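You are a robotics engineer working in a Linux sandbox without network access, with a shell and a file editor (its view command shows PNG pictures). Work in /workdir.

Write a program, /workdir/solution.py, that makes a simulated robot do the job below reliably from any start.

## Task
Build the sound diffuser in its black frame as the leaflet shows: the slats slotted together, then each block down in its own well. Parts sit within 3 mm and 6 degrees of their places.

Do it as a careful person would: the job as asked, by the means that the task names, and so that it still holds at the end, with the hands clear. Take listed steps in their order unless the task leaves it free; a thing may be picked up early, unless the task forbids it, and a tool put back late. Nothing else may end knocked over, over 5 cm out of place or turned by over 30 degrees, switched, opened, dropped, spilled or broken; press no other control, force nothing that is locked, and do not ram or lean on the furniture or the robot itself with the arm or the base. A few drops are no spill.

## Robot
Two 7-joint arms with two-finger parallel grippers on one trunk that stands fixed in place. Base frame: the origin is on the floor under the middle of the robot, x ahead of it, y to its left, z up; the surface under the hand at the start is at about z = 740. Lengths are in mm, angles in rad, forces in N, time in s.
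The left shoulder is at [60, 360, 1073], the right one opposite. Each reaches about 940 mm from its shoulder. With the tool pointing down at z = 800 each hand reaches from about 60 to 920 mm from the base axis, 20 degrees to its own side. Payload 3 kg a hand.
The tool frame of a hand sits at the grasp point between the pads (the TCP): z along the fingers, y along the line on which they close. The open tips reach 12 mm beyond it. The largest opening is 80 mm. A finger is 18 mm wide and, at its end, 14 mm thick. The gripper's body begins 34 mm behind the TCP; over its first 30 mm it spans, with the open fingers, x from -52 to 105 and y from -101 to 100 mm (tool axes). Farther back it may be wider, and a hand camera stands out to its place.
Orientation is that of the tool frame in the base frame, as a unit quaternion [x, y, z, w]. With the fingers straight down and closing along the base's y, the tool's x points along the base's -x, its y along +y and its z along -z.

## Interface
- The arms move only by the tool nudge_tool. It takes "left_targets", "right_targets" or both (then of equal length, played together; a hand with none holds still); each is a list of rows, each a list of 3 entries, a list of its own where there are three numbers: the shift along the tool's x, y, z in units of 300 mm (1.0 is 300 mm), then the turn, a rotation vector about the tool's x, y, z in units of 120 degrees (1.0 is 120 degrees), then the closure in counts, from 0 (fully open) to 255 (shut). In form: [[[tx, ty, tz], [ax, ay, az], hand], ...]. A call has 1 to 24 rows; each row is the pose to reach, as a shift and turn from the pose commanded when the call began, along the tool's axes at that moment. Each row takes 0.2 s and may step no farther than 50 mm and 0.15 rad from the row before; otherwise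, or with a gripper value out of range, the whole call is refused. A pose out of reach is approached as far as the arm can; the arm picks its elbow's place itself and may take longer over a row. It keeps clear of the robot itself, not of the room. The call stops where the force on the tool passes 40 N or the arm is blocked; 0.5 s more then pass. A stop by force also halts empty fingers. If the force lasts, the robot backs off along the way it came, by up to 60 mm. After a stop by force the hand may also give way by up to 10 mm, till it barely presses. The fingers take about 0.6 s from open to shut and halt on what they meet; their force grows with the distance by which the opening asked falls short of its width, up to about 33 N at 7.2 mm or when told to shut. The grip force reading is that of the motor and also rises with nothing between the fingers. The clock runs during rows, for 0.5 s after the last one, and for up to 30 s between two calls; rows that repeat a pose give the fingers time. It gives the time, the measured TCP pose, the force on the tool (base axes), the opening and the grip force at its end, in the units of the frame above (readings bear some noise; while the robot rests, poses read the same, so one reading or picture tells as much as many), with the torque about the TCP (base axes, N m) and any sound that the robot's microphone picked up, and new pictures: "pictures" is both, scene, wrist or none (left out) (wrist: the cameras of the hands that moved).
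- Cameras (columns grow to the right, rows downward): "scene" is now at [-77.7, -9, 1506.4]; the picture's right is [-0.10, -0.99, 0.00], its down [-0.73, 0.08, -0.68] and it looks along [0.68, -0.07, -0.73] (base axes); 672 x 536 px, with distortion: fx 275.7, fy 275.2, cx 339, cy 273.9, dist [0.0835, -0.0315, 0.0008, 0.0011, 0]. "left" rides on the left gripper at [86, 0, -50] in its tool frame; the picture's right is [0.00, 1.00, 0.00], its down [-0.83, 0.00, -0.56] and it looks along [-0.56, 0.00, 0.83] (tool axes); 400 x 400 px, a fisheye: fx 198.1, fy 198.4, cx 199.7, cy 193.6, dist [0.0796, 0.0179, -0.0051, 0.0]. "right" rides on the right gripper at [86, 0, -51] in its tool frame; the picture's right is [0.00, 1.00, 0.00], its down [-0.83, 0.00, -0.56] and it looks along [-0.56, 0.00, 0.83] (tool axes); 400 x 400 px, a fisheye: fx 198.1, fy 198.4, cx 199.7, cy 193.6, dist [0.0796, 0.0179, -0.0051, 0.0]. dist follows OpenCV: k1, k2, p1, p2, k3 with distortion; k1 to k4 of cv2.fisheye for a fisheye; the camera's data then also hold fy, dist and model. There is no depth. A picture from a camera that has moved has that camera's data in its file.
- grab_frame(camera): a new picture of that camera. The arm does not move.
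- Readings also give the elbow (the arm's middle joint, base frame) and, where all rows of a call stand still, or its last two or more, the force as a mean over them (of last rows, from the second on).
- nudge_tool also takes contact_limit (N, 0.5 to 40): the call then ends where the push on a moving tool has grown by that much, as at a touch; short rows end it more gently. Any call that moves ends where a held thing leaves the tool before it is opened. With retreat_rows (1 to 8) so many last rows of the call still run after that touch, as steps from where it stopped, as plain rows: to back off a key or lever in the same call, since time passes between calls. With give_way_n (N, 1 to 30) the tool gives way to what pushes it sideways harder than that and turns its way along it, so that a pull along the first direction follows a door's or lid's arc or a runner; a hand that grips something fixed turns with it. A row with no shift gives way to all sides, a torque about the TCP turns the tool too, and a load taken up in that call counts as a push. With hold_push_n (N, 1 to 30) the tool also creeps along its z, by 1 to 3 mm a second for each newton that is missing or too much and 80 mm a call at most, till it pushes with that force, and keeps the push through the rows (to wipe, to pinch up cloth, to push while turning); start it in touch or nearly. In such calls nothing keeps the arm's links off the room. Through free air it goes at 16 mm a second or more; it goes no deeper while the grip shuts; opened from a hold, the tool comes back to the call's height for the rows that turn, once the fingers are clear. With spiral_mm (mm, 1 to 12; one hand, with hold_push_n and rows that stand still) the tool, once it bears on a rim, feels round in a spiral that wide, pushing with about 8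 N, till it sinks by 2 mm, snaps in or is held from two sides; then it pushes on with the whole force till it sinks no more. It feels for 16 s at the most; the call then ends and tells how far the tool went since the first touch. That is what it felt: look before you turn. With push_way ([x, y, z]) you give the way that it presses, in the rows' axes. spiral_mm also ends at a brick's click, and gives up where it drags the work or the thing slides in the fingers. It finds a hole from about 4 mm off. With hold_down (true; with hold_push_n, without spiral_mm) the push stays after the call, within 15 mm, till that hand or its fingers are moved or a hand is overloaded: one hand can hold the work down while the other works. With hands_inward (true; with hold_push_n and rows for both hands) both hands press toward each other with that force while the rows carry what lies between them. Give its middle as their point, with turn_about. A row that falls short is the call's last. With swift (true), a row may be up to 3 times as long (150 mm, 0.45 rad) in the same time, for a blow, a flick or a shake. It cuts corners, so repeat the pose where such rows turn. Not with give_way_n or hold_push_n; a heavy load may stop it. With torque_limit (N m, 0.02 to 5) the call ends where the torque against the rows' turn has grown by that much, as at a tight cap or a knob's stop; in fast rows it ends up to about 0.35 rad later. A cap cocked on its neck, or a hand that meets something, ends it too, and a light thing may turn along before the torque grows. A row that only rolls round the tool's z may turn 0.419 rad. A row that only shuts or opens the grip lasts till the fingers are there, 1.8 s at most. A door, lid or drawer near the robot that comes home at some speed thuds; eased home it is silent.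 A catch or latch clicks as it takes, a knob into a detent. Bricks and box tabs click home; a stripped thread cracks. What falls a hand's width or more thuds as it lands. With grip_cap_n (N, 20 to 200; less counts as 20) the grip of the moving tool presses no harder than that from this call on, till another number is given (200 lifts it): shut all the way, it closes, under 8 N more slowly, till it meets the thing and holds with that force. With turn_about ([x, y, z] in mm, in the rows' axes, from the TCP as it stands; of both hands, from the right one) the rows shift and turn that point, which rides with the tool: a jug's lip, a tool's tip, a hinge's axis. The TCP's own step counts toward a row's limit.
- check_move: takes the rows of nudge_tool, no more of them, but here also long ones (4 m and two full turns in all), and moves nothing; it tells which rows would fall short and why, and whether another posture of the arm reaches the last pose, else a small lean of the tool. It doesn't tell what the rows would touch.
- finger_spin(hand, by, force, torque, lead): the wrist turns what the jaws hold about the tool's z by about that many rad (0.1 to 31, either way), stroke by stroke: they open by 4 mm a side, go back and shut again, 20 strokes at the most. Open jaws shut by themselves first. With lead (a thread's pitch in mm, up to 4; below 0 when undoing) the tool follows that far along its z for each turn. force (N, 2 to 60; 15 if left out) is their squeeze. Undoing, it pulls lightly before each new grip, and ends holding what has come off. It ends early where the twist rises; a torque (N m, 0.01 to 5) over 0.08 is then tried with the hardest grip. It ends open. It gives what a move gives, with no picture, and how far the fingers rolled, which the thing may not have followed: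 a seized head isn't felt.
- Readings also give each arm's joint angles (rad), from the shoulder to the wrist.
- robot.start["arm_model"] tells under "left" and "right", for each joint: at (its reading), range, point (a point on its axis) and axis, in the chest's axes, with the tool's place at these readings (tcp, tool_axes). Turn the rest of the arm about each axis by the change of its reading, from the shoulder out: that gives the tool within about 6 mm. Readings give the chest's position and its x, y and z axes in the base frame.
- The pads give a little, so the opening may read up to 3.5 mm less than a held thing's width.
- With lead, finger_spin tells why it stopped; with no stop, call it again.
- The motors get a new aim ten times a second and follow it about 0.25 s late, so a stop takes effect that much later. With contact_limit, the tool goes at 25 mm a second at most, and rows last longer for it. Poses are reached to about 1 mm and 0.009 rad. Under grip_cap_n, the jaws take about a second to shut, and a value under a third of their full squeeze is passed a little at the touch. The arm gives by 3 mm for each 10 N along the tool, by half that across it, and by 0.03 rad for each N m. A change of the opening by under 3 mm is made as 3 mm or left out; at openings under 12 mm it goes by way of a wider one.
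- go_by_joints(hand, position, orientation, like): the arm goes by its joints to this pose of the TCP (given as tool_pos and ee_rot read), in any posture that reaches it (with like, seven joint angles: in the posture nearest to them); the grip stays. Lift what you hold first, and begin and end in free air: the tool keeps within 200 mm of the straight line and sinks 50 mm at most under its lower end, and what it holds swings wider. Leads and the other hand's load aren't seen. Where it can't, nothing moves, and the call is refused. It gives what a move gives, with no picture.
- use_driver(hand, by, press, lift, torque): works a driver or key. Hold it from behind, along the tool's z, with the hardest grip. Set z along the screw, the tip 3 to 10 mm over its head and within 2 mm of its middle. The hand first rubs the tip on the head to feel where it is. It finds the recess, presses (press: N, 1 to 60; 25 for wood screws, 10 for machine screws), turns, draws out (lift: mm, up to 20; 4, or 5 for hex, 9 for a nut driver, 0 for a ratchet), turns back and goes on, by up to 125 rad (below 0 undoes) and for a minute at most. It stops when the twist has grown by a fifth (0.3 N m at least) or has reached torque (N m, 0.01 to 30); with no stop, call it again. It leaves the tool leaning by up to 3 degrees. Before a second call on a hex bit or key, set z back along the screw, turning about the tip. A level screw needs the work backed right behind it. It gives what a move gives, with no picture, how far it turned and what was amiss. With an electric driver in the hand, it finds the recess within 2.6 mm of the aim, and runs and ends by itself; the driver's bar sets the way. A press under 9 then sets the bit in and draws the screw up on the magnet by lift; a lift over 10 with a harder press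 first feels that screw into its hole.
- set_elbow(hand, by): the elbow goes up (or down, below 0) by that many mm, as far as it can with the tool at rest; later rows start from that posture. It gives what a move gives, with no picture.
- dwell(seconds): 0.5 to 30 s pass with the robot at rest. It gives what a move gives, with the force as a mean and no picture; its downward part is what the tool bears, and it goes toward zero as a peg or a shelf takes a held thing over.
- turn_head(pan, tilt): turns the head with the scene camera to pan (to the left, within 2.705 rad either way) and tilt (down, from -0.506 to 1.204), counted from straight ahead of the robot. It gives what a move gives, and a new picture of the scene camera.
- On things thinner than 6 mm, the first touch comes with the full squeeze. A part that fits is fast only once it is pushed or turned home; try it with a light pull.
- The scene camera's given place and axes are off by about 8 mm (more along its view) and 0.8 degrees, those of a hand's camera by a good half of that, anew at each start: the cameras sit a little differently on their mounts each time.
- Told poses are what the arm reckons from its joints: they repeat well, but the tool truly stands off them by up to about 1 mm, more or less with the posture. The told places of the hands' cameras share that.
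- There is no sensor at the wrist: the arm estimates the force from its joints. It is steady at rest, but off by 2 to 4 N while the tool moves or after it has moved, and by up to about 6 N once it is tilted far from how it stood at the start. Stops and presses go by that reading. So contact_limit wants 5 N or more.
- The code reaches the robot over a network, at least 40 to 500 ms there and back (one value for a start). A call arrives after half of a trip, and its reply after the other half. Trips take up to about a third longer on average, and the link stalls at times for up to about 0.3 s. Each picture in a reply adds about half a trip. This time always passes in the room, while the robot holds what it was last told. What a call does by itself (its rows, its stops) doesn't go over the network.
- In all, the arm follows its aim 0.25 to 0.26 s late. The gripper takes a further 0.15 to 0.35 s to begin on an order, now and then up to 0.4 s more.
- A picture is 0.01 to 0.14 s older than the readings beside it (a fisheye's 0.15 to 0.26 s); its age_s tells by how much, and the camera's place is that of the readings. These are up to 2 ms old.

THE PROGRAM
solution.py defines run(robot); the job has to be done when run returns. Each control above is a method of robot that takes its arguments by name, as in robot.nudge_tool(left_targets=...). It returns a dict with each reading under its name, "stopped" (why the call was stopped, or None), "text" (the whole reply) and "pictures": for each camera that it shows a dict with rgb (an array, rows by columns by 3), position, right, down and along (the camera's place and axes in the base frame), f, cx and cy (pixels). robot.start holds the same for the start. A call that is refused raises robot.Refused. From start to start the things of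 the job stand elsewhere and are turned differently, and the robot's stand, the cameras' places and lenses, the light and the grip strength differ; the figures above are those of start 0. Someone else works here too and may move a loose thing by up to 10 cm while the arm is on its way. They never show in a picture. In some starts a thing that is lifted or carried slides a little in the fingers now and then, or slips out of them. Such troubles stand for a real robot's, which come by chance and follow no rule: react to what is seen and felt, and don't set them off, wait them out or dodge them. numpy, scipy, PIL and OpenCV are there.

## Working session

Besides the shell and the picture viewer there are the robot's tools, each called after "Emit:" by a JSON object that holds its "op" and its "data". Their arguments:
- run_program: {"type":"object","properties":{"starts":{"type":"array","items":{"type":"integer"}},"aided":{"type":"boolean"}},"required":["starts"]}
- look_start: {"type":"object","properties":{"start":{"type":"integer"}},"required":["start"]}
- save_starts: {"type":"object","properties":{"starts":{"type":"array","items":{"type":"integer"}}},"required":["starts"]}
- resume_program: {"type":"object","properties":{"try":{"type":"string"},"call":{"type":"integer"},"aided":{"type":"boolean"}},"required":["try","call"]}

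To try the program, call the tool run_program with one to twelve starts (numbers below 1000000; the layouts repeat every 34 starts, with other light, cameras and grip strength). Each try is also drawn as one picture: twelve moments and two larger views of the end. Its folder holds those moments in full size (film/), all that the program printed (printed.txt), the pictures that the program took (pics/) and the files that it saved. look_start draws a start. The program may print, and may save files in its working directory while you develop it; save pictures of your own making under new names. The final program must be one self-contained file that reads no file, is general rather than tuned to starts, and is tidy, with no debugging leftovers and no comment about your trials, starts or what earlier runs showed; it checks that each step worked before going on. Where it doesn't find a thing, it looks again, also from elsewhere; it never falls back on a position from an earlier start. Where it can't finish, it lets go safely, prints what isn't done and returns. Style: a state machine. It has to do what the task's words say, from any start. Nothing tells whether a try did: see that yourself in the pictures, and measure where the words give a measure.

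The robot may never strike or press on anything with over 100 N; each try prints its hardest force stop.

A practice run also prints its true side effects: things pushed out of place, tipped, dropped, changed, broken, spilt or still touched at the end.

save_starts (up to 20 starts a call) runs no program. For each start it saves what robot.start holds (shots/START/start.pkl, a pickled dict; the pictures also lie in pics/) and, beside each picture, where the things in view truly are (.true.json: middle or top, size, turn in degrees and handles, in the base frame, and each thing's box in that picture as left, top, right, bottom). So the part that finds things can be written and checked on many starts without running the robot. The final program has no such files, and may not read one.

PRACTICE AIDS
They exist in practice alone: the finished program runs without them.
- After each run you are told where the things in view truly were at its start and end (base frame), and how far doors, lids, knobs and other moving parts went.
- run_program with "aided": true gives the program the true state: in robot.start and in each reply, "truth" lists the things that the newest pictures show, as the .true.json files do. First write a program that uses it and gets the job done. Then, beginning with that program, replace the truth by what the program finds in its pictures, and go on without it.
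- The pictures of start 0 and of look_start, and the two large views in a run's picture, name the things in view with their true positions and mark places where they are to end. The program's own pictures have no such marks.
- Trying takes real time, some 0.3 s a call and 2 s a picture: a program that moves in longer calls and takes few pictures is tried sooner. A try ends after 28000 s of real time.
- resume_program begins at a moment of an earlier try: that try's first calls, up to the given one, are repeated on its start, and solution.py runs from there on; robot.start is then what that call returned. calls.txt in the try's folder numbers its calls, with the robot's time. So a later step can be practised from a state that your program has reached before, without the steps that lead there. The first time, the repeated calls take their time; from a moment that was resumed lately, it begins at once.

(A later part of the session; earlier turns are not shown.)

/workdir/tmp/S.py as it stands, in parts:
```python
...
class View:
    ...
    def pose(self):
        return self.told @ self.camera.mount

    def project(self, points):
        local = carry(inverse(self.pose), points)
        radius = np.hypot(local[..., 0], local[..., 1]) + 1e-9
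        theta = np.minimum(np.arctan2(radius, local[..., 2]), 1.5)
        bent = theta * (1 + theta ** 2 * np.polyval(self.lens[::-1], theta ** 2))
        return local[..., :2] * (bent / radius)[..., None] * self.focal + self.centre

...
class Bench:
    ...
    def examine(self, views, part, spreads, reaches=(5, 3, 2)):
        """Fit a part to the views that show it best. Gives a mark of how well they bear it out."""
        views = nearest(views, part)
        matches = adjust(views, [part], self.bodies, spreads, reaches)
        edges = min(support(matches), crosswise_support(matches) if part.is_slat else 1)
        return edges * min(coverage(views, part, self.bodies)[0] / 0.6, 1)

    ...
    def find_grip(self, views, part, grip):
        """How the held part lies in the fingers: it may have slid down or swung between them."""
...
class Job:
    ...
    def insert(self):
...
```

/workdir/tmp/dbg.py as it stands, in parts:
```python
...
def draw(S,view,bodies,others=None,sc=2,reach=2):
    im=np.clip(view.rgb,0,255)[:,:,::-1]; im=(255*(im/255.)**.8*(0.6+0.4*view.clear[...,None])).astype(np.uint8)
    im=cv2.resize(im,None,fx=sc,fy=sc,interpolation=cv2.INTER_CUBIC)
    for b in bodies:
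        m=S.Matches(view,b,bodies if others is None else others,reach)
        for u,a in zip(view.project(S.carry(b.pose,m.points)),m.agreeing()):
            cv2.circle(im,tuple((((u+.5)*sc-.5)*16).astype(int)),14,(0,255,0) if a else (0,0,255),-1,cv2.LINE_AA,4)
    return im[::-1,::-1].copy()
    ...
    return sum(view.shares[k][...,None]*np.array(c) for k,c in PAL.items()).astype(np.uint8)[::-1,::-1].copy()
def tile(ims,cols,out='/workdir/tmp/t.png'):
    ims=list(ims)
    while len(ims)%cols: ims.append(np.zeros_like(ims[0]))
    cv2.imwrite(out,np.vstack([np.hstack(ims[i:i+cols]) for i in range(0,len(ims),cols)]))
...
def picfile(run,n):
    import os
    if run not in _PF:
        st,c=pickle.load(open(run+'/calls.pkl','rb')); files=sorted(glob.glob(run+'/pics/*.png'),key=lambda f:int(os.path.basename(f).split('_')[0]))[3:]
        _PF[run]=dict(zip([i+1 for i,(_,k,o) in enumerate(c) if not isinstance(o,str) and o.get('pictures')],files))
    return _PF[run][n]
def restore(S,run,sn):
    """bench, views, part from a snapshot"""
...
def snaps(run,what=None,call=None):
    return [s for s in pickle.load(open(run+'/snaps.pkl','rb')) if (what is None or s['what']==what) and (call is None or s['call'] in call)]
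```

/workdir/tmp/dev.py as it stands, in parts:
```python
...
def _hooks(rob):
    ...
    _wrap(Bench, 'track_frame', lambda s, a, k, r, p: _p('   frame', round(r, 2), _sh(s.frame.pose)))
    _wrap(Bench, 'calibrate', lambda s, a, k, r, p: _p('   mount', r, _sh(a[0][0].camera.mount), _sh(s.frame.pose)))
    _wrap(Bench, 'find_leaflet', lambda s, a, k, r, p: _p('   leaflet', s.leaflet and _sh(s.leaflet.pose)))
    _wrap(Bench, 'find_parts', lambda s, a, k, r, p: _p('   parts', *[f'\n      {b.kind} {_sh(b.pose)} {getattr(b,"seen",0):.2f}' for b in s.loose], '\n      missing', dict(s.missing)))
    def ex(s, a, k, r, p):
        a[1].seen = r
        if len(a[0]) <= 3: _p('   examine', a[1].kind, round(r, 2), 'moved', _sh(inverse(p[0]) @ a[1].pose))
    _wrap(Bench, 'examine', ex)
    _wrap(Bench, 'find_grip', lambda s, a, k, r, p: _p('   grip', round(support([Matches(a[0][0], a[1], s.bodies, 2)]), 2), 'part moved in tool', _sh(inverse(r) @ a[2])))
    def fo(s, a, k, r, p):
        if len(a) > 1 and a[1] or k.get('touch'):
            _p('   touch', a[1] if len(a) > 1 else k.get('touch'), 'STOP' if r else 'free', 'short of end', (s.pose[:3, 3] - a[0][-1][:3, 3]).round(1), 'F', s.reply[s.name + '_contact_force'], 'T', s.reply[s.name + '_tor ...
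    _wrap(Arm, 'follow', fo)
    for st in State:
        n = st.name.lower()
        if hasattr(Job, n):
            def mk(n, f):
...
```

Emit:
{"op": "run_program", "data": {"starts": [69,71,74,77,80,84]}}

```text
start 69: the program ran to its end; ended at 1632 s after 566 calls; force stops 0; side effects: diffuser block8 on the floor; picture: runs/019_start69/film.png
truly, at the start (base frame, mm): long slat middle [684.0, 155.0, 758.0], turned -90.0 degrees; long slat middle [720.0, 155.0, 758.0], turned -90.0 degrees; short slat middle [540.0, 155.0, 758.0], turned -90.0 degrees; short slat middle [576.0, 155.0, 758.0], turned -90.0 degrees; short slat middle [612.0, 155.0, 758.0], turned -90.0 degrees; short slat middle [648.0, 155.0, 758.0], turned -90.0 degrees; white wooden block middle [557.0, -463.0, 766.0], turned -91.0 degrees; white wooden block middle [559.0, -393.0, 766.0], turned -91.0 degrees; white wooden block middle [453.0, -299.0, 762.0], turned 76.0 degrees; white wooden block middle [627.0, -465.0, 766.0], turned -91.0 degrees; orange wooden block middle [629.0, -395.0, 776.0], turned -91.0 degrees; orange wooden block middle [631.0, -325.0, 776.0], turned -91.0 degrees; orange wooden block middle [697.0, -466.0, 776.0], turned -91.0 degrees; orange wooden block middle [699.0, -396.0, 776.0], turned -91.0 degrees; green wooden block middle [701.0, -326.0, 786.0], turned -91.0 degrees; green wooden block middle [767.0, -468.0, 786.0], turned -91.0 degrees
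truly, at the end (base frame, mm): long slat middle [633.0, -141.0, 772.0], turned -90.0 degrees; long slat middle [588.0, -141.0, 772.0], turned -90.0 degrees; short slat middle [610.0, -73.0, 772.0], turned 0.0 degrees; short slat middle [610.0, -118.0, 772.0], turned 180.0 degrees; short slat middle [610.0, -163.0, 772.0], turned 0.0 degrees; short slat middle [611.0, -208.0, 772.0], turned -180.0 degrees; white wooden block middle [565.0, -140.0, 780.0], turned 180.0 degrees; white wooden block middle [610.0, -230.0, 780.0], turned -90.0 degrees; white wooden block middle [656.0, -96.0, 780.0], turned 90.0 degrees; white wooden block middle [566.0, -51.0, 780.0], turned -90.0 degrees; orange wooden block middle [566.0, -231.0, 790.0], turned -90.0 degrees; orange wooden block middle [655.0, -186.0, 790.0], turned -90.0 degrees; orange wooden block middle [611.0, -50.0, 790.0], turned -90.0 degrees; orange wooden block middle [566.0, -95.0, 790.0], turned -90.0 degrees; green wooden block middle [309.0, -344.0, 19.0], turned 105.0 degrees; green wooden block middle [655.0, -51.0, 800.0], turned -90.0 degrees
Trouble: the right arm falls short.
Trouble: the part has slipped from the fingers.
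Trouble: the part has slipped from the fingers.
Trouble: the fingers have met something near the white block.
Trouble: the fingers have met something near the white block.
Trouble: the part has slipped from the fingers.
Trouble: the part has slipped from the fingers.
Trouble: the part has slipped from the fingers.
Trouble: the left arm falls short.
Trouble: the left arm falls short.
Trouble: the left arm falls short.
Trouble: the left arm falls short.
Trouble: the left arm falls short.
Trouble: the left arm falls short.
Trouble: the left arm falls short.
Trouble: the left arm falls short.
Not done: green block, row 2, column 4; brown block, row 1, column 3; brown block, row 2, column 2; brown block, row 3, column 4.

start 71: the program ran to its end; ended at 1875 s after 672 calls; force stops 0; side effects: none; picture: runs/019_start71/film.png
truly, at the start (base frame, mm): long slat middle [734.0, 355.0, 758.0], turned -90.0 degrees; long slat middle [770.0, 355.0, 758.0], turned -90.0 degrees; short slat middle [590.0, 355.0, 758.0], turned -90.0 degrees; short slat middle [626.0, 355.0, 758.0], turned -90.0 degrees; short slat middle [662.0, 355.0, 758.0], turned -90.0 degrees; short slat middle [698.0, 355.0, 758.0], turned -90.0 degrees; white wooden block middle [612.0, -267.0, 766.0], turned -92.0 degrees; white wooden block middle [506.0, -155.0, 762.0], turned 33.0 degrees; white wooden block middle [527.0, -67.0, 762.0], turned -15.0 degrees; white wooden block middle [682.0, -268.0, 766.0], turned -92.0 degrees; orange wooden block middle [684.0, -198.0, 776.0], turned -92.0 degrees; orange wooden block middle [686.0, -129.0, 776.0], turned -92.0 degrees; orange wooden block middle [752.0, -270.0, 776.0], turned -92.0 degrees; orange wooden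 block middle [754.0, -200.0, 776.0], turned -92.0 degrees; green wooden block middle [756.0, -130.0, 786.0], turned -92.0 degrees; green wooden block middle [822.0, -272.0, 786.0], turned -92.0 degrees
truly, at the end (base frame, mm): long slat middle [683.0, 61.0, 772.0], turned -90.0 degrees; long slat middle [638.0, 61.0, 772.0], turned -90.0 degrees; short slat middle [661.0, 128.0, 772.0], turned 0.0 degrees; short slat middle [661.0, 83.0, 772.0], turned -180.0 degrees; short slat middle [660.0, 38.0, 772.0], turned 0.0 degrees; short slat middle [660.0, -7.0, 772.0], turned 0.0 degrees; white wooden block middle [615.0, 60.0, 780.0], turned -90.0 degrees; white wooden block middle [706.0, 105.0, 780.0], turned 0.0 degrees; white wooden block middle [615.0, 150.0, 780.0], turned -180.0 degrees; white wooden block middle [661.0, -30.0, 780.0], turned -90.0 degrees; orange wooden block middle [706.0, 16.0, 790.0], turned -90.0 degrees; orange wooden block middle [657.0, 150.0, 807.0], turned -90.0 degrees; orange wooden block middle [523.0, 361.0, 772.0], turned -90.0 degrees; orange wooden block middle [754.0, -200.0, 776.0], turned -92.0 degrees; green wooden block middle [756.0, -130.0, 786.0], turned -92.0 degrees; green wooden block middle [822.0, -272.0, 786.0], turned -92.0 degrees
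Trouble: the part has slipped from the fingers.
Trouble: the fingers have met something near the white block.
Trouble: the part has slipped from the fingers.
Trouble: the white block is not where it was set down.
Trouble: the part has slipped from the fingers.
Trouble: the orange block does not sit right.
Trouble: something is in the way of the orange block.
Trouble: something is in the way of the orange block.
Trouble: something is in the way of the orange block.
Trouble: something is in the way of the orange block.
Trouble: something is in the way of the orange block.
Trouble: something is in the way of the orange block.
Not done: orange block, row 2, column 1; orange block, row 3, column 2; orange block, row 3, column 5; green block, row 1, column 1; green block, row 1, column 5; green block, row 2, column 4; brown block, row 1, column 3; brown block, row 2, column 2; brown block, row 3, column 4.

start 74: the program ran to its end; ended at 1447 s after 576 calls; force stops 0; side effects: none; picture: runs/019_start74/film.png
truly, at the start (base frame, mm): long slat middle [734.0, 255.0, 758.0], turned -90.0 degrees; long slat middle [770.0, 255.0, 758.0], turned -90.0 degrees; short slat middle [590.0, 255.0, 758.0], turned -90.0 degrees; short slat middle [626.0, 255.0, 758.0], turned -90.0 degrees; short slat middle [662.0, 255.0, 758.0], turned -90.0 degrees; short slat middle [698.0, 255.0, 758.0], turned -90.0 degrees; white wooden block middle [605.0, -375.0, 766.0], turned -90.0 degrees; white wooden block middle [443.0, -244.0, 762.0], turned 87.0 degrees; white wooden block middle [514.0, -264.0, 762.0], turned 130.0 degrees; white wooden block middle [675.0, -375.0, 766.0], turned -90.0 degrees; orange wooden block middle [675.0, -305.0, 776.0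], turned -90.0 degrees; orange wooden block middle [675.0, -235.0, 776.0], turned -90.0 degrees; orange wooden block middle [745.0, -375.0, 776.0], turned -90.0 degrees; orange wooden block middle [745.0, -305.0, 776.0], turned -90.0 degrees; green wooden block middle [745.0, -235.0, 786.0], turned -90.0 degrees; green wooden block middle [815.0, -375.0, 786.0], turned -90.0 degrees
truly, at the end (base frame, mm): long slat middle [686.0, -39.0, 772.0], turned -90.0 degrees; short slat middle [664.0, 28.0, 772.0], turned 0.0 degrees; short slat middle [663.0, -17.0, 772.0], turned 0.0 degrees; short slat middle [663.0, -62.0, 772.0], turned 0.0 degrees; short slat middle [663.0, -107.0, 772.0], turned 0.0 degrees; white wooden block middle [708.0, 5.0, 780.0], turned -89.0 degrees; white wooden block middle [664.0, -130.0, 780.0], turned 90.0 degrees; white wooden block middle [618.0, -39.0, 780.0], turned -90.0 degrees; white wooden block middle [618.0, 50.0, 780.0], turned -90.0 degrees; orange wooden block middle [709.0, -85.0, 790.0], turned -90.0 degrees; orange wooden block middle [663.0, 51.0, 790.0], turned -90.0 degrees; orange wooden block middle [619.0, -130.0, 790.0], turned 90.0 degrees; orange wooden block middle [618.0, 5.0, 790.0], turned -90.0 degrees; green wooden block middle [708.0, 50.0, 800.0], turned -90.0 degrees; green wooden block middle [709.0, -130.0, 800.0], turned -90.0 degrees; green wooden block middle [664.0, -84.0, 800.0], turned -90.0 degrees
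Trouble: the part has slipped from the fingers.
Trouble: the part has slipped from the fingers.
Trouble: the part has slipped from the fingers.
Trouble: the part has slipped from the fingers.
Trouble: the part has slipped from the fingers.
Trouble: the fingers have missed the orange block.
The diffuser is built.

start 77: the program ran to its end; ended at 1365 s after 505 calls; force stops 0; side effects: none; picture: runs/019_start77/film.png
truly, at the start (base frame, mm): long slat middle [684.0, 255.0, 758.0], turned -90.0 degrees; long slat middle [720.0, 255.0, 758.0], turned -90.0 degrees; short slat middle [540.0, 255.0, 758.0], turned -90.0 degrees; short slat middle [576.0, 255.0, 758.0], turned -90.0 degrees; short slat middle [612.0, 255.0, 758.0], turned -90.0 degrees; short slat middle [648.0, 255.0, 758.0], turned -90.0 degrees; white wooden block middle [565.0, -381.0, 766.0], turned -89.0 degrees; white wooden block middle [411.0, -226.0, 762.0], turned 142.0 degrees; white wooden block middle [577.0, -278.0, 766.0], turned -23.0 degrees; white wooden block middle [635.0, -380.0, 766.0], turned -89.0 degrees; orange wooden block middle [635.0, -310.0, 776.0], turned -89.0 degrees; orange wooden block middle [634.0, -240.0, 776.0], turned -89.0 degrees; orange wooden block middle [705.0, -380.0, 776.0], turned -89.0 degrees; orange wooden block middle [705.0, -310.0, 776.0], turned -89.0 degrees; green wooden block middle [704.0, -240.0, 786.0], turned -89.0 degrees; green wooden block middle [775.0, -379.0, 786.0], turned -89.0 degrees
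truly, at the end (base frame, mm): long slat middle [634.0, -41.0, 772.0], turned -90.0 degrees; short slat middle [611.0, 27.0, 772.0], turned 180.0 degrees; short slat middle [611.0, -18.0, 772.0], turned 0.0 degrees; short slat middle [611.0, -63.0, 772.0], turned 0.0 degrees; short slat middle [611.0, -108.0, 772.0], turned 0.0 degrees; white wooden block middle [657.0, 5.0, 780.0], turned -91.0 degrees; white wooden block middle [566.0, 50.0, 780.0], turned 180.0 degrees; white wooden block middle [611.0, -131.0, 780.0], turned 0.0 degrees; white wooden block middle [566.0, -41.0, 780.0], turned -91.0 degrees; orange wooden block middle [656.0, -86.0, 790.0], turned -90.0 degrees; orange wooden block middle [611.0, 49.0, 790.0], turned -90.0 degrees; orange wooden block middle [566.0, 5.0, 790.0], turned -91.0 degrees; orange wooden block middle [565.0, -131.0, 790.0], turned -90.0 degrees; green wooden block middle [656.0, 50.0, 800.0], turned -90.0 degrees; green wooden block middle [656.0, -131.0, 800.0], turned -91.0 degrees; green wooden block middle [612.0, -85.0, 800.0], turned -90.0 degrees
Trouble: the part has slipped from the fingers.
Trouble: the part has slipped from the fingers.
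Trouble: the part has slipped from the fingers.
Trouble: the fingers have missed the orange block.
The diffuser is built.

start 80: the program ran to its end; ended at 1364 s after 495 calls; force stops 0; side effects: none; picture: runs/019_start80/film.png
truly, at the start (base frame, mm): long slat middle [684.0, 155.0, 758.0], turned -90.0 degrees; long slat middle [720.0, 155.0, 758.0], turned -90.0 degrees; short slat middle [540.0, 155.0, 758.0], turned -90.0 degrees; short slat middle [576.0, 155.0, 758.0], turned -90.0 degrees; short slat middle [612.0, 155.0, 758.0], turned -90.0 degrees; short slat middle [648.0, 155.0, 758.0], turned -90.0 degrees; white wooden block middle [556.0, -470.0, 766.0], turned -88.0 degrees; white wooden block middle [477.0, -298.0, 762.0], turned -136.0 degrees; white wooden block middle [403.0, -400.0, 762.0], turned -42.0 degrees; white wooden block middle [626.0, -467.0, 766.0], turned -88.0 degrees; orange wooden block middle [624.0, -398.0, 776.0], turned -88.0 degrees; orange wooden block middle [621.0, -328.0, 776.0], turned -88.0 degrees; orange wooden block middle [696.0, -465.0, 776.0], turned -88.0 degrees; orange wooden block middle [694.0, -395.0, 776.0], turned -88.0 degrees; green wooden block middle [691.0, -325.0, 786.0], turned -88.0 degrees; green wooden block middle [766.0, -463.0, 786.0], turned -88.0 degrees
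truly, at the end (base frame, mm): long slat middle [632.0, -140.0, 772.0], turned -90.0 degrees; short slat middle [610.0, -73.0, 772.0], turned 0.0 degrees; short slat middle [610.0, -118.0, 772.0], turned 180.0 degrees; short slat middle [610.0, -163.0, 772.0], turned 0.0 degrees; short slat middle [610.0, -208.0, 772.0], turned 180.0 degrees; white wooden block middle [655.0, -95.0, 780.0], turned -90.0 degrees; white wooden block middle [564.0, -50.0, 780.0], turned -180.0 degrees; white wooden block middle [611.0, -231.0, 780.0], turned 0.0 degrees; white wooden block middle [565.0, -140.0, 780.0], turned -90.0 degrees; orange wooden block middle [610.0, -51.0, 790.0], turned -90.0 degrees; orange wooden block middle [565.0, -96.0, 790.0], turned 0.0 degrees; orange wooden block middle [655.0, -185.0, 790.0], turned -90.0 degrees; orange wooden block middle [564.0, -231.0, 790.0], turned -90.0 degrees; green wooden block middle [654.0, -51.0, 800.0], turned -90.0 degrees; green wooden block middle [656.0, -231.0, 800.0], turned -90.0 degrees; green wooden block middle [610.0, -185.0, 800.0], turned -90.0 degrees
Trouble: the part has slipped from the fingers.
Trouble: the fingers have missed the white block.
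Trouble: the part has slipped from the fingers.
Trouble: the part has slipped from the fingers.
The diffuser is built.

start 84: the program ran to its end; ended at 1121 s after 459 calls; force stops 0; side effects: none; picture: runs/019_start84/film.png
truly, at the start (base frame, mm): long slat middle [684.0, 205.0, 758.0], turned -90.0 degrees; long slat middle [720.0, 205.0, 758.0], turned -90.0 degrees; short slat middle [540.0, 205.0, 758.0], turned -90.0 degrees; short slat middle [576.0, 205.0, 758.0], turned -90.0 degrees; short slat middle [612.0, 205.0, 758.0], turned -90.0 degrees; short slat middle [648.0, 205.0, 758.0], turned -90.0 degrees; white wooden block middle [561.0, -417.0, 766.0], turned -91.0 degrees; white wooden block middle [553.0, -317.0, 766.0], turned 37.0 degrees; white wooden block middle [475.0, -250.0, 762.0], turned -42.0 degrees; white wooden block middle [631.0, -418.0, 766.0], turned -91.0 degrees; orange wooden block middle [632.0, -348.0, 776.0], turned -91.0 degrees; orange wooden block middle [633.0, -278.0, 776.0], turned -91.0 degrees; orange wooden block middle [701.0, -419.0, 776.0], turned -91.0 degrees; orange wooden block middle [702.0, -349.0, 776.0], turned -91.0 degrees; green wooden block middle [703.0, -279.0, 786.0], turned -91.0 degrees; green wooden block middle [771.0, -420.0, 786.0], turned -91.0 degrees
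truly, at the end (base frame, mm): long slat middle [633.0, -90.0, 772.0], turned -90.0 degrees; long slat middle [588.0, -90.0, 772.0], turned -90.0 degrees; short slat middle [610.0, -22.0, 772.0], turned 0.0 degrees; short slat middle [610.0, -68.0, 772.0], turned -180.0 degrees; short slat middle [610.0, -112.0, 772.0], turned 0.0 degrees; short slat middle [610.0, -157.0, 772.0], turned 180.0 degrees; white wooden block middle [565.0, -90.0, 780.0], turned -90.0 degrees; white wooden block middle [655.0, -44.0, 780.0], turned 0.0 degrees; white wooden block middle [610.0, -180.0, 780.0], turned 0.0 degrees; white wooden block middle [566.0, 0.0, 780.0], turned -90.0 degrees; orange wooden block middle [611.0, 1.0, 790.0], turned -90.0 degrees; orange wooden block middle [655.0, -134.0, 790.0], turned -90.0 degrees; orange wooden block middle [565.0, -45.0, 790.0], turned -90.0 degrees; orange wooden block middle [566.0, -179.0, 790.0], turned -90.0 degrees; green wooden block middle [656.0, 1.0, 800.0], turned -90.0 degrees; green wooden block middle [655.0, -180.0, 800.0], turned -90.0 degrees
Trouble: the part has slipped from the fingers.
Trouble: the part has slipped from the fingers.
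The diffuser is built.
```

```bash
cd /workdir; cat > tmp/b.sh <<'E'
for r in "$@"; do python3 tmp/brief.py runs/$r; done | grep -v "^#[0-9]* . [a-z]* [a-z]* .*end\[[^]]*\] f[.0-9]* e\.[0-9]*$" | sed 's/!!! TROUBLE/!!!/; s/\( chk\)\+/ chk/g; s/the part has slipped from the fingers/slipped/' | grep -v "L aside brn[^!D]*$" | tr -s ' ' | cut -c1-230 | uniq -f1
E
sh tmp/b.sh 019_start69 019_start71
```

```text
runs/019_start69
 f.85 f.39 SURVEY f.74 miss{long slat: 1, short slat: 2} J0.78+long slat [719.7 153.5 756.9][-0. 0. 90.3] 0.79 J0.63+short slat [575.7 153.2 756.7][-0. 0. 90.3] 0.65 
 #26 !!! the right arm falls short SURVEY f.76 miss{short slat: 1} J0.71+short slat [539.8 153.6 756.5][ 0.1 0. 90.5] 0.71
 #46 !!! slipped SURVEY f.72 miss{brown: 1} J0.97+brown block [392.8 -40.1 790.3][ 0.1 -0.2 -0.3] 0.97
#173 R white r 1 c 2 l-0 y90: e.88 DROP [551.2, -460.2, 865.1] 
 #178 !!! slipped SURVEY f.79 miss{white: 1} J0.9+white block [ 551.7 -457.4 760.5][-56.5 88.8 30.1] 0.90
#243 R aside white l-45 y0: e.89 
 #246 !!! the fingers have met something near the white block SURVEY f.75 miss{white: 1} J0.9+white block [ 551.5 -457.4 760.5][-84.7 89.2 2.1] 0.91
#263 R aside white l-45 y0: e.89 
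 #266 !!! the fingers have met something near the white block SURVEY f.74 miss{white: 1} J0.86+white block [ 551.2 -457.9 760.7][179.6 88.8 -93.8] 0.87
#284 R aside white l-40 y0 o6: e.89 g.66 e.79
#314 R orange r 1 c 4 l-0 y0: e.92 DROP [619.0, -392.0, 865.3] 
 #319 !!! slipped SURVEY f.71 miss{orange: 1} J0.93+orange block [ 615.9 -392.6 761. ][18.5 90. 32.5] 0.94
#384 R aside green l-0 y0: e.84 g.88 e.92
#396 R aside green l-0 y90: e.89 g.90 e.78
#408 R aside green l-0 y0: e.92 g.89 e.92
#420 R aside orange l-45 y0 o6: e.85 g.82 e.77
#448 R green r 1 c 1 l-0 y0: e.92 
 #453 !!! slipped SURVEY f.71 miss{green: 1} J0.95+green block [ 436.7 -500.6 757.4][-122.3 90. -33.7] 0.95
#469 R green r 1 c 1 l-0 y180: e.88 DROP [379.0, -232.3, 865.3] 
 #474 !!! slipped SURVEY f.72 miss{green: 1} J0.96+green block [ 356.3 -226.9 757.7][ 53.5 90. -137.4] 0.96
#508 R aside green l-45 y90: e.89 g.90 e.92
#536 L aside green l-45 y-90: e.92 
 #543 !!! the left arm falls short 
 #558 !!! the left arm falls short
runs/019_start71
 f.84 f.31 f.31 SURVEY f.72 miss{short slat: 1} J0.67+short slat [625.3 356.4 757.4][-0.1 -0. 90.2] 0.67
#139 L white r 1 c 2 l-0 y0: e.82 DROP [523.2, -67.9, 865.1] 
 #144 !!! slipped SURVEY f.8 miss{white: 1} J0.93+white block [511.2 -70.3 757.9][17.5 90. 27.7] 0.93
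#180 R white r 2 c 5 l-0 y0: e.87 
 #184 !!! the fingers have met something near the white block SURVEY f.71 miss{white: 1} J0.89+white block [ 634.6 -217.4 765.2][-0. 0. 82.5] 0.90
#201 R white r 2 c 5 l-0 y180: e.83 DROP [623.7, -226.9, 865.7] 
 #206 !!! slipped SURVEY f.72 miss{white: 1} J0.8+white block [ 632.4 -237.1 761.3][-167.5 88. -12.2] 0.83
#239 R aside white l-45 y180: e.89 g.74 e.31 
 #252 !!! the white block is not where it was set down SURVEY f.74 miss{}
#262 R white r 3 c 1 l-0 y0: e.87 DROP [592.1, 122.2, 912.8] 
 #268 !!! slipped SURVEY f.78 miss{white: 1} J0.89+white block [547.8 75.8 760.2][-0. 0. 1.] 0.89
#303 R aside white l-45 y180: e.89 g.76 e.72
#357 R orange r 2 c 1 l-10 y0: e.91 g.70 f.86 g.64(-4,7,16deg) f.75 g.66 end[ 0.1 1.2 32.7] g.54 f.74 g.67 end[-1.4 1.1 32.1] g.62 f.71 g.68 end[-0.9 1.5 32.7] g.63 f.72 g.72(3,1,1deg) end[-5. 0.1 32. ] g.45(-2,-3,-9deg) f.73 g.66
 #410 !!! the orange block does not sit right SURVEY f.68 miss{orange: 1} SURVEY f.61 miss{orange: 1}
#436 R orange r 2 c 1 l10 y180: e.68 g.76 f.77 
 #447 !!! something is in the way of the orange block g.80 SURVEY f.67 miss{orange: 1} SURVEY f.6 miss{orange: 1} J0.38-
#482 L orange r 2 c 1 l-0 y180: e.82 g.59 f.7 
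 #489 !!! something is in the way of the orange block g.66 SURVEY f.67 miss{orange: 1} SURVEY f.61 miss{orange: 1}
#522 L orange r 2 c 1 l-0 y0: e.92 g.63 f.68 
 #529 !!! something is in the way of the orange block g.69 SURVEY f.66 miss{orange: 1} SURVEY f.6 miss{orange: 1} J0.27-
#562 L orange r 2 c 1 l-0 y180: e.75 g.60 f.7 
 #569 !!! something is in the way of the orange block g.66 SURVEY f.67 miss{orange: 1} SURVEY f.6 miss{orange: 1} J0.43-
#604 L orange r 2 c 1 l-0 y0: e.89 g.67 f.7 
 #611 !!! something is in the way of the orange block g.72 SURVEY f.67 miss{orange: 1} J0.42- SURVEY f.68 miss{orange: 1} J0.47-
#650 L orange r 2 c 1 l-0 y180: e.72 g.59 f.69 
 #657 !!! something is in the way of the orange block g.66
```

View /workdir/runs/019_start71/film.png

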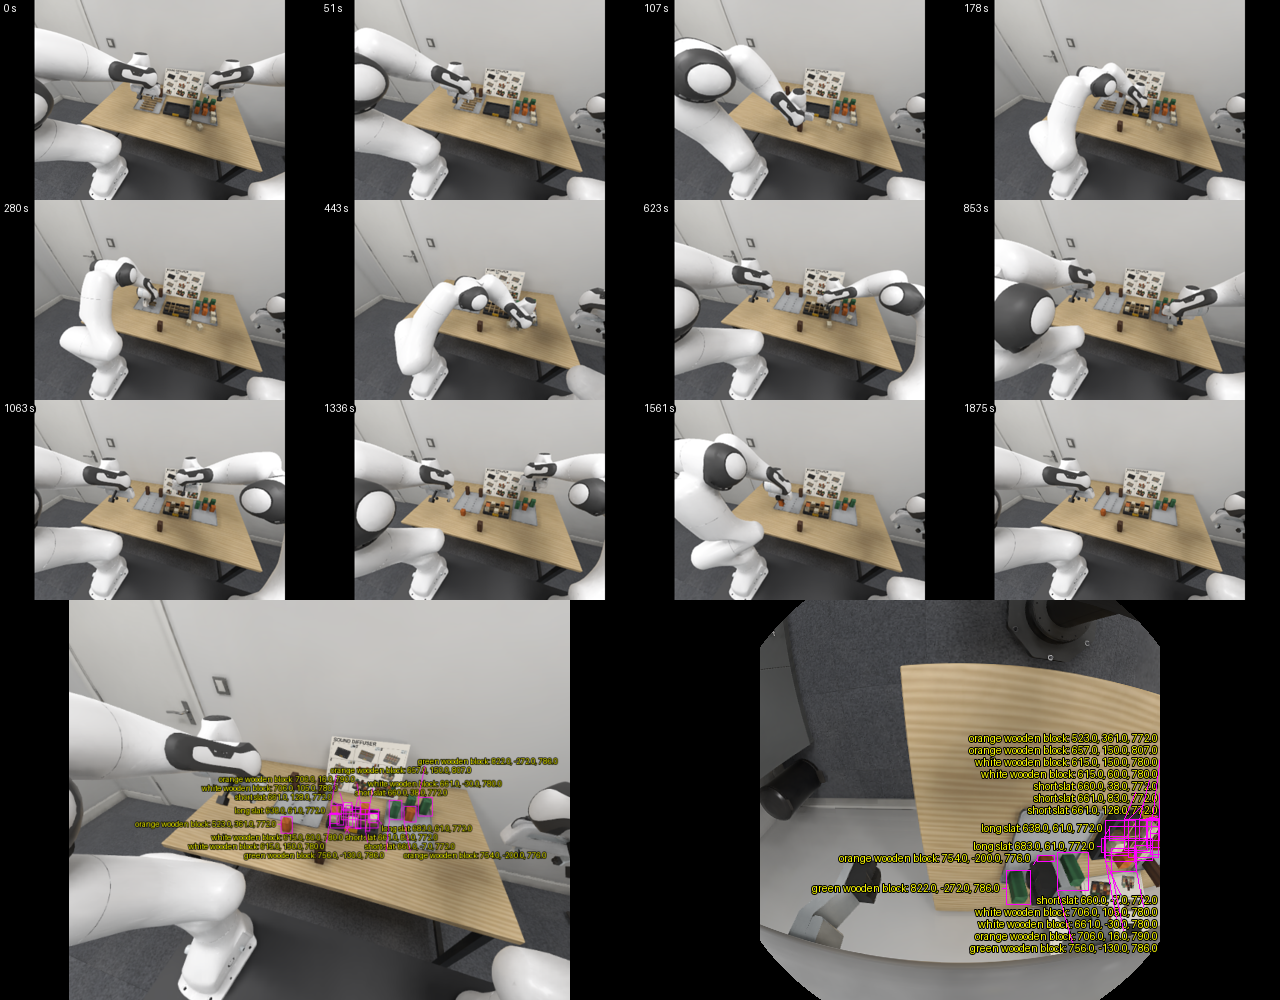

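```bash
cd /workdir && awk '/^#357 /,/^#411 /' runs/019_start71/log.txt | tr -s ' ' | grep -v "^ frame\|^#.*ALIGN\|^#.*INSERT" | sed 's/part moved in tool//; s/short of end//' | cut -c1-200 | head -70
```

```text
#357 t923 CHECK
 examine orange block 0.81 moved [-0.4 0.7 -1.5][ 0. -0.3 -0.1]
#357 t923 PLAN
== right orange block, row 2, column 1 from [ 686.2 -129.1 775.2][-0. -0.2 -1.1] to [660.3 149.5 789.6][-0.1 -0. -0. ] grip [ 0. 0. 23.9][ 0. -10. 0.] cost 1.5 open 58 slant 0
#358 t923 APPROACH
 examine orange block 0.91 moved [ 0.8 -0.1 -0.7][-0. -0.1 0.3]
#360 t932 GRASP
 touch 7 free  [-0.7 0.2 -0.4] F [1.6, -0.4, -0.7] T [0.03, 0.0, -0.1]
 width 38.0
#363 t938 CARRY
 grip 0.7  [-0.7 -0.2 -1.3][ 0.1 -0.3 -0. ]
 touch 8 free  [ 0. 0.3 -0.4] F [2.4, -0.5, -1.4] T [0.02, 0.3, -0.13]
 grip 0.64  [-3.8 0.2 7.4][-0. 15.5 0. ]
 touch 8 free  [ 0.4 -0.4 -0.5] F [1.4, -1.0, -0.2] T [0.05, 0.23, 0.03]
 touch 22 STOP  [-1. 1.2 15.8] F [0.5, -1.1, -0.6] T [-0.06, 0.01, 0.03]
 grip 0.66  [-0.8 -0.2 -0. ][-0. -0.2 0. ]
 end at [ 0.1 1.2 32.7][-0.2 -0.2 0.1] tries 1
 grip 0.54  [-1.5 -0.7 0.7][ 0. -0.6 -0. ]
 touch 8 free  [ 0.3 0.2 -0.3] F [1.9, -0.1, -1.3] T [0.02, -0.01, 0.12]
 touch 22 STOP  [-0.8 0.8 14.6] F [0.3, -1.7, 0.9] T [0.14, 0.06, -0.23]
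 grip 0.67  [ 0.7 0.5 -0.4][-0. 0.1 0. ]
 end at [-1.4 1.1 32.1][-0.1 -0.2 -0. ] tries 2
 grip 0.62  [-1.7 0.1 2.2][ 0. -2.3 -0. ]
 touch 8 free  [ 0.2 -0. 0.2] F [2.0, -0.8, -0.3] T [-0.03, -0.03, -0.02]
 touch 22 free  [ 0. 1. 13.1] F [-4.1, -7.6, 19.5] T [-0.2, 0.12, -0.15]
 grip 0.68  [ 1.6 -0.1 -1.3][-0. 0.3 0. ]
 end at [-0.9 1.5 32.7][ 0.1 -0.3 0. ] tries 3
 grip 0.63  [-1.6 0.1 0.9][-0. -0. 0.]
 touch 8 free  [ 0.1 0.6 -0. ] F [2.6, -0.9, -1.1] T [0.03, 0.19, 0.04]
 touch 22 free  [-1.8 1.3 9.7] F [-7.6, -5.4, 14.1] T [-0.09, 0.05, -0.13]
 grip 0.72  [ 2.6 -0.3 0.6][-0. 0.6 0. ]
 end at [-5. 0.1 32. ][0. 0.3 0.1] tries 4
 grip 0.45  [-1.5 -0. -2.6][-0. -8.9 0. ]
 touch 8 free  [ 0.1 -0. -0.5] F [2.5, -0.8, -1.0] T [0.08, 0.2, -0.03]
 touch 22 STOP  [-0.6 0.8 13.8] F [1.5, -0.1, -1.0] T [-0.02, 0.13, -0.21]
 grip 0.66  [ 2.2 0.3 -0.8][-0. -2.6 0. ]
 end at [-1.9 1.5 32.7][ 0.3 -3.3 -0.2] tries 5
 grip 0.63  [-0.6 0.1 0.8][ 0. -0.4 -0. ]
 touch 8 free  [ 0.1 0.3 -0.1] F [1.7, -1.2, -0.9] T [0.09, 0.08, 0.06]
 touch 22 STOP  [-0.4 1.2 12.2] F [1.9, -1.0, -1.4] T [0.01, 0.17, -0.08]
 grip 0.68  [0.8 0.3 4.3][ 0. 11.9 0. ]
 end at [-5.4 1.1 33.3][ 0.1 11.3 -0.2] tries 6
 grip 0.41  [0. 0. 0.][0. 0. 0.]
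 touch 8 free  [0. 0.1 0.2] F [2.0, -0.8, -1.0] T [0.13, -0.07, -0.15]
 touch 22 free  [0.4 0.8 5.7] F [-1.5, -4.1, 8.8] T [-0.1, -0.07, 0.03]
 end at [0.4 2.2 1. ][ 0.1 -0.2 0.3] tries 6
#408 t1012 RELEASE
#410 t1015 CHECK
 examine orange block 0.16 moved [ 0.1 -2.1 -0.7][0.3 0. 0.1]
!!! TROUBLE the orange block does not sit right
#410 t1015 RECOVER
#410 t1015 SURVEY
 joints left [-44.0, 372.0, 1381.8]
 parts 
 brown block [401.2 158.7 790.3][-0.1 -0.2 0.8] 0.92 
 brown block [836.2 276.8 795.3][-0.2 -0. -2.5] 0.82 
 brown block [835.2 437. 795.1][ 0. -0.1 0.5] 0.70 
 green block [ 756.8 -131. 784.1][-0.1 -0.2 -1.8] 0.92 
 green block [ 823.8 -203.4 784.9][ 0.1 0. -1.8] 0.93 
 orange block [ 752.8 -271.8 774.8][-0. -0.2 -1.9] 0.86 
 green block [ 823.2 -274.1 783.8][-0.1 -0.1 -2.4] 0.89 
 orange block [ 755. -201.6 774.3][ 0. -0.1 -1.7] 0.86 
 missing {'orange block': 1}
 cpu 16
#421 t1046 LOOK_CLOSER
#421 t1046 SURVEY
 joints right [-32.9, -325.0, 1384.0]
 parts 
 brown block [400.8 159.3 790.6][-0.1 -0.3 1.3] 0.83 
 brown block [837.7 276.5 793.5][-0.2 -0.1 -0.8] 0.81 
```

```bash
cd /workdir && cat > tmp/t24.py <<'E'
# views of grip/examine snapshots with overlay: RUN what:call...
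import sys; sys.path.insert(0,'/workdir/tmp')
from dbg import *
import S
run='runs/'+sys.argv[1]; ims=[]
for a in sys.argv[2:]:
    what,call,*idx=a.split(':'); sn=[s for s in snaps(run) if s['what']==what and s['call']<=int(call)][-1]; b,V,part=restore(S,run,sn)
    if what=='grip': g=b.find_grip(V,part,sn['extra'])
    elif what=='examine': b.examine(V,part,*sn['extra'])
    v=V[int(idx[0]) if idx else 0]
    im=draw(S,v,[part] if part else [],b.bodies,sc=2.5); c=(v.project(part.pose[:3,3]) if part else np.array([200,200])); c=np.clip((1000-c*2.5).astype(int),200,800)
    im=im[c[1]-200:c[1]+200,c[0]-200:c[0]+200].copy(); cv2.putText(im,f"{sn['call']}",(5,20),0,.7,(255,255,0),2); ims.append(im)
tile(ims,min(len(ims),4))
E
rm -f tmp/t.png; python3 tmp/t24.py 019_start71 grip:364 grip:367 grip:371 grip:373 grip:390 grip:400 grip:408 examine:410
```

```text
(no output)
```

View /workdir/tmp/t.png

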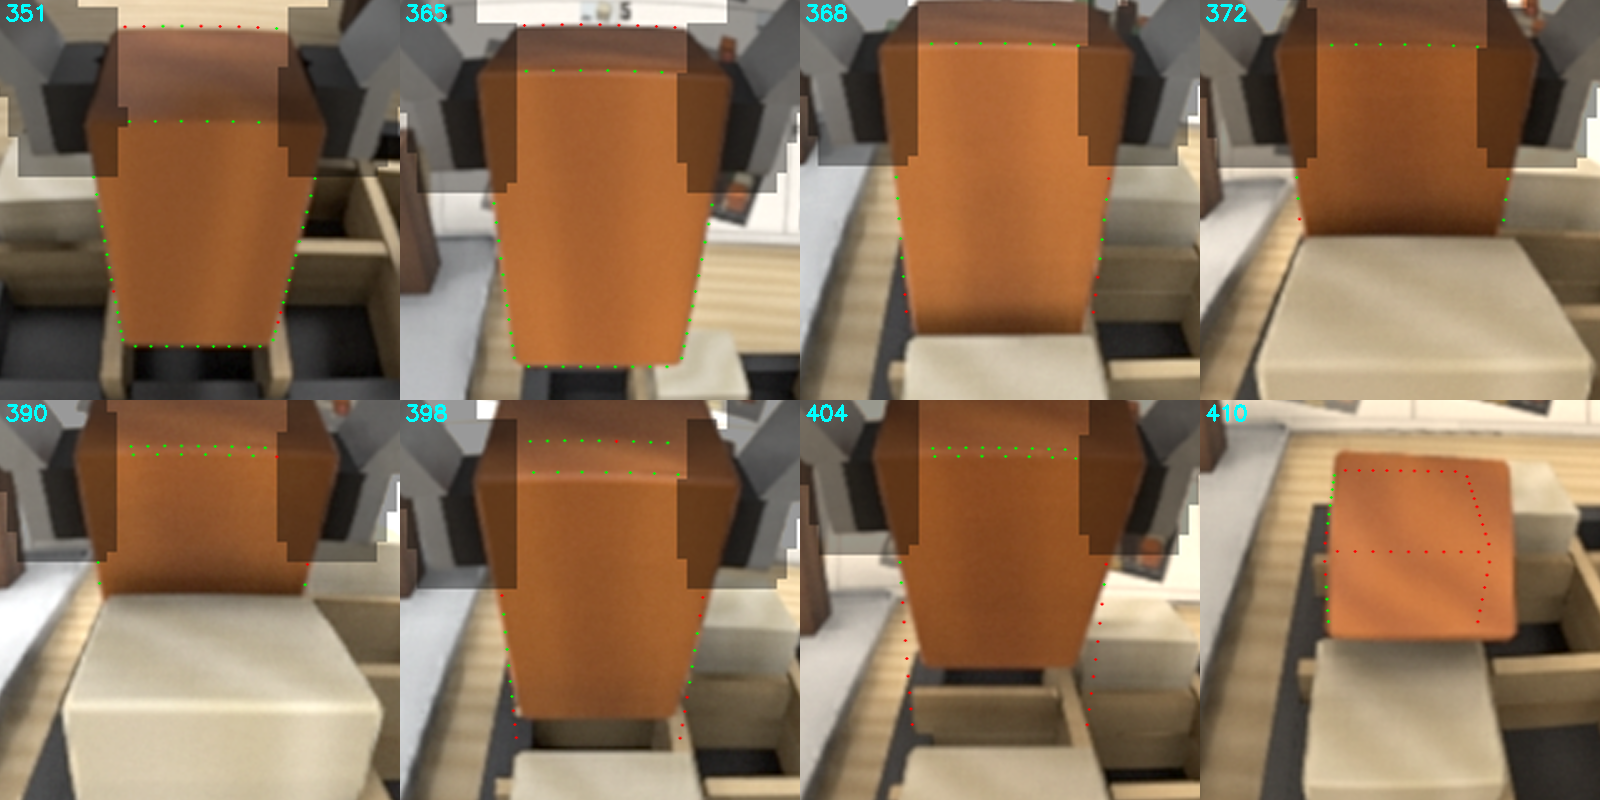

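```bash
cd /workdir && python3 - <<'E'
import sys; sys.path.insert(0,'tmp')
from dbg import *
import re
a,b=[cv2.imread(picfile('runs/019_start71',n))[::-1,::-1] for n in (365,368)]
cv2.imwrite('tmp/t.png',cv2.resize(np.hstack([a[60:300,100:300],b[60:300,100:300]]),None,fx=2,fy=2))
R={'slat':[],'block':[]}
for d in sorted(glob.glob('runs/01[3-9]_*')):
    k=0
    for l in open(d+'/log.txt'):
        if l.startswith('=='): k=0; kind='slat' if 'slat' in l else 'block'; name=l[3:40]; first=None
        if l.startswith('#'): call=l.split()[0]
        if l.startswith('   grip'):
            k+=1; v=[float(x) for x in re.findall(r'-?\d+\.\d*',l)]
            if k==1: first=v
            if k==2:
                R[kind].append(v+[first[0]])
                if max(abs(v[1]),abs(v[3]))>1.6 or abs(v[5])>2 or v[0]<0.55: print(d[5:],call,name,first[0],first[1],first[3],first[5],'->',v[0],v[1],v[3],v[5])
for k,r in R.items():
    r=np.array(r); print(k,len(r),'abs pct50/90/99',np.percentile(abs(r[:,1:7]),[50,90,99],axis=0).round(2).tolist(),'support',np.percentile(r[:,0],[1,10,50]),np.percentile(r[:,7],[1,10,50]))
E
```

```text
013_start34 #166 left short slat, column 1 from [540.  0.82 -1.1 -0.7 0.3 -> 0.67 0.4 -2.7 -0.9
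016_start43 #175 right aside short slat from [604.2  6 0.39 4.1 -6.8 1.2 -> 0.73 -5.5 -1.5 -1.0
016_start43 #204 right aside short slat from [606.   6 0.48 0.9 -6.7 -3.4 -> 0.8 -1.8 0.7 0.6
016_start43 #314 right handover short slat from [ 390. 0.72 2.1 1.5 -0.1 -> 0.14 0.0 0.0 0.0
016_start53 #286 left short slat, column 2 from [626.7 0.8 -0.9 0.2 0.0 -> 0.76 0.9 -1.7 -1.7
016_start53 #304 left short slat, column 3 from [662.7 0.79 -0.8 0.5 -0.0 -> 0.76 0.5 -1.7 -1.2
016_start53 #322 left short slat, column 4 from [698.3 0.79 -0.0 1.1 0.1 -> 0.74 1.0 -2.1 -1.7
016_start61 #40 left long slat, row 1 from [784.9 154 0.49 0.1 -0.1 -0.5 -> 0.49 -0.1 -0.4 -0.1
017_start62 #95 left short slat, column 1 from [540.1 0.73 1.2 -0.7 0.1 -> 0.57 1.5 -3.4 -4.8
017_start63 #154 left short slat, column 2 from [627.1 0.79 4.2 -1.3 -0.1 -> 0.7 -1.7 10.1 14.1
017_start63 #172 left short slat, column 3 from [662.9 0.8 4.5 0.1 -1.2 -> 0.66 1.8 -2.9 -4.8
017_start63 #274 right white block, row 2, column 5 fr 0.81 -2.0 0.4 0.5 -> 0.83 3.2 -3.0 -2.3
018_start62 #165 right white block, row 2, column 5 fr 0.8 1.4 -1.8 -2.0 -> 0.81 -2.2 2.1 1.5
018_start62 #247 right white block, row 3, column 1 fr 0.74 0.4 -1.5 -1.0 -> 0.8 -1.7 1.4 0.9
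018_start62 #498 left brown block, row 3, column 4 fro 0.72 0.6 -1.0 -0.2 -> 0.6 -0.1 7.4 0.4
018_start66 #128 left short slat, column 4 from [648.4 0.75 0.9 -1.1 -0.4 -> 0.7 3.7 -0.2 0.5
019_start69 #162 right short slat, column 4 from [646. 0.59 1.2 3.0 -1.1 -> 0.65 -0.5 2.8 0.9
019_start71 #325 right white block, row 3, column 3 fr 0.77 -1.2 -0.0 0.1 -> 0.74 4.1 -3.8 -2.9
019_start71 #365 right orange block, row 2, column 1 f 0.7 -0.7 -1.3 -0.3 -> 0.64 -3.8 7.4 15.5
019_start71 #449 right orange block, row 2, column 1 f 0.76 -0.1 -0.7 -0.3 -> 0.8 -0.2 -0.1 -2.5
019_start74 #312 right white block, row 3, column 3 fr 0.76 -0.9 -0.8 1.4 -> 0.74 4.6 -4.1 -2.9
019_start77 #74 left short slat, column 1 from [539.4 0.83 3.4 -1.6 0.3 -> 0.7 0.7 -2.6 -0.8
019_start77 #322 right orange block, row 2, column 1 f 0.69 -0.9 -0.2 0.3 -> 0.72 0.9 10.2 -0.3
019_start84 #74 left short slat, column 1 from [538.8 0.7 1.3 -0.7 0.8 -> 0.85 2.8 -0.2 -0.6
019_start84 #128 left short slat, column 4 from [646.5 0.78 1.6 0.2 0.3 -> 0.73 0.7 -1.7 -1.5
019_start84 #325 right orange block, row 3, column 2 f 0.69 1.2 -1.8 -1.3 -> 0.88 -1.9 0.6 1.7
019_start84 #441 left brown block, row 3, column 4 fro 0.72 -0.1 -0.8 0.1 -> 0.54 0.6 7.1 0.4
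slat 126 abs pct50/90/99 [[0.3, 0.2, 0.4, 0.0, 0.2, 0.0], [0.95, 0.3, 1.5, 0.1, 0.85, 0.1], [3.48, 0.57, 3.28, 0.1, 4.8, 0.28]] support [0.51 0.69 0.78] [0.48 0.65 0.75]
block 157 abs pct50/90/99 [[0.3, 0.2, 0.2, 0.0, 0.2, 0.0], [1.1, 0.4, 0.7, 0.1, 0.94, 0.0], [3.93, 0.6, 7.4, 0.2, 2.9, 0.1]] support [0.57 0.69 0.81] [0.6  0.7  0.81]
```

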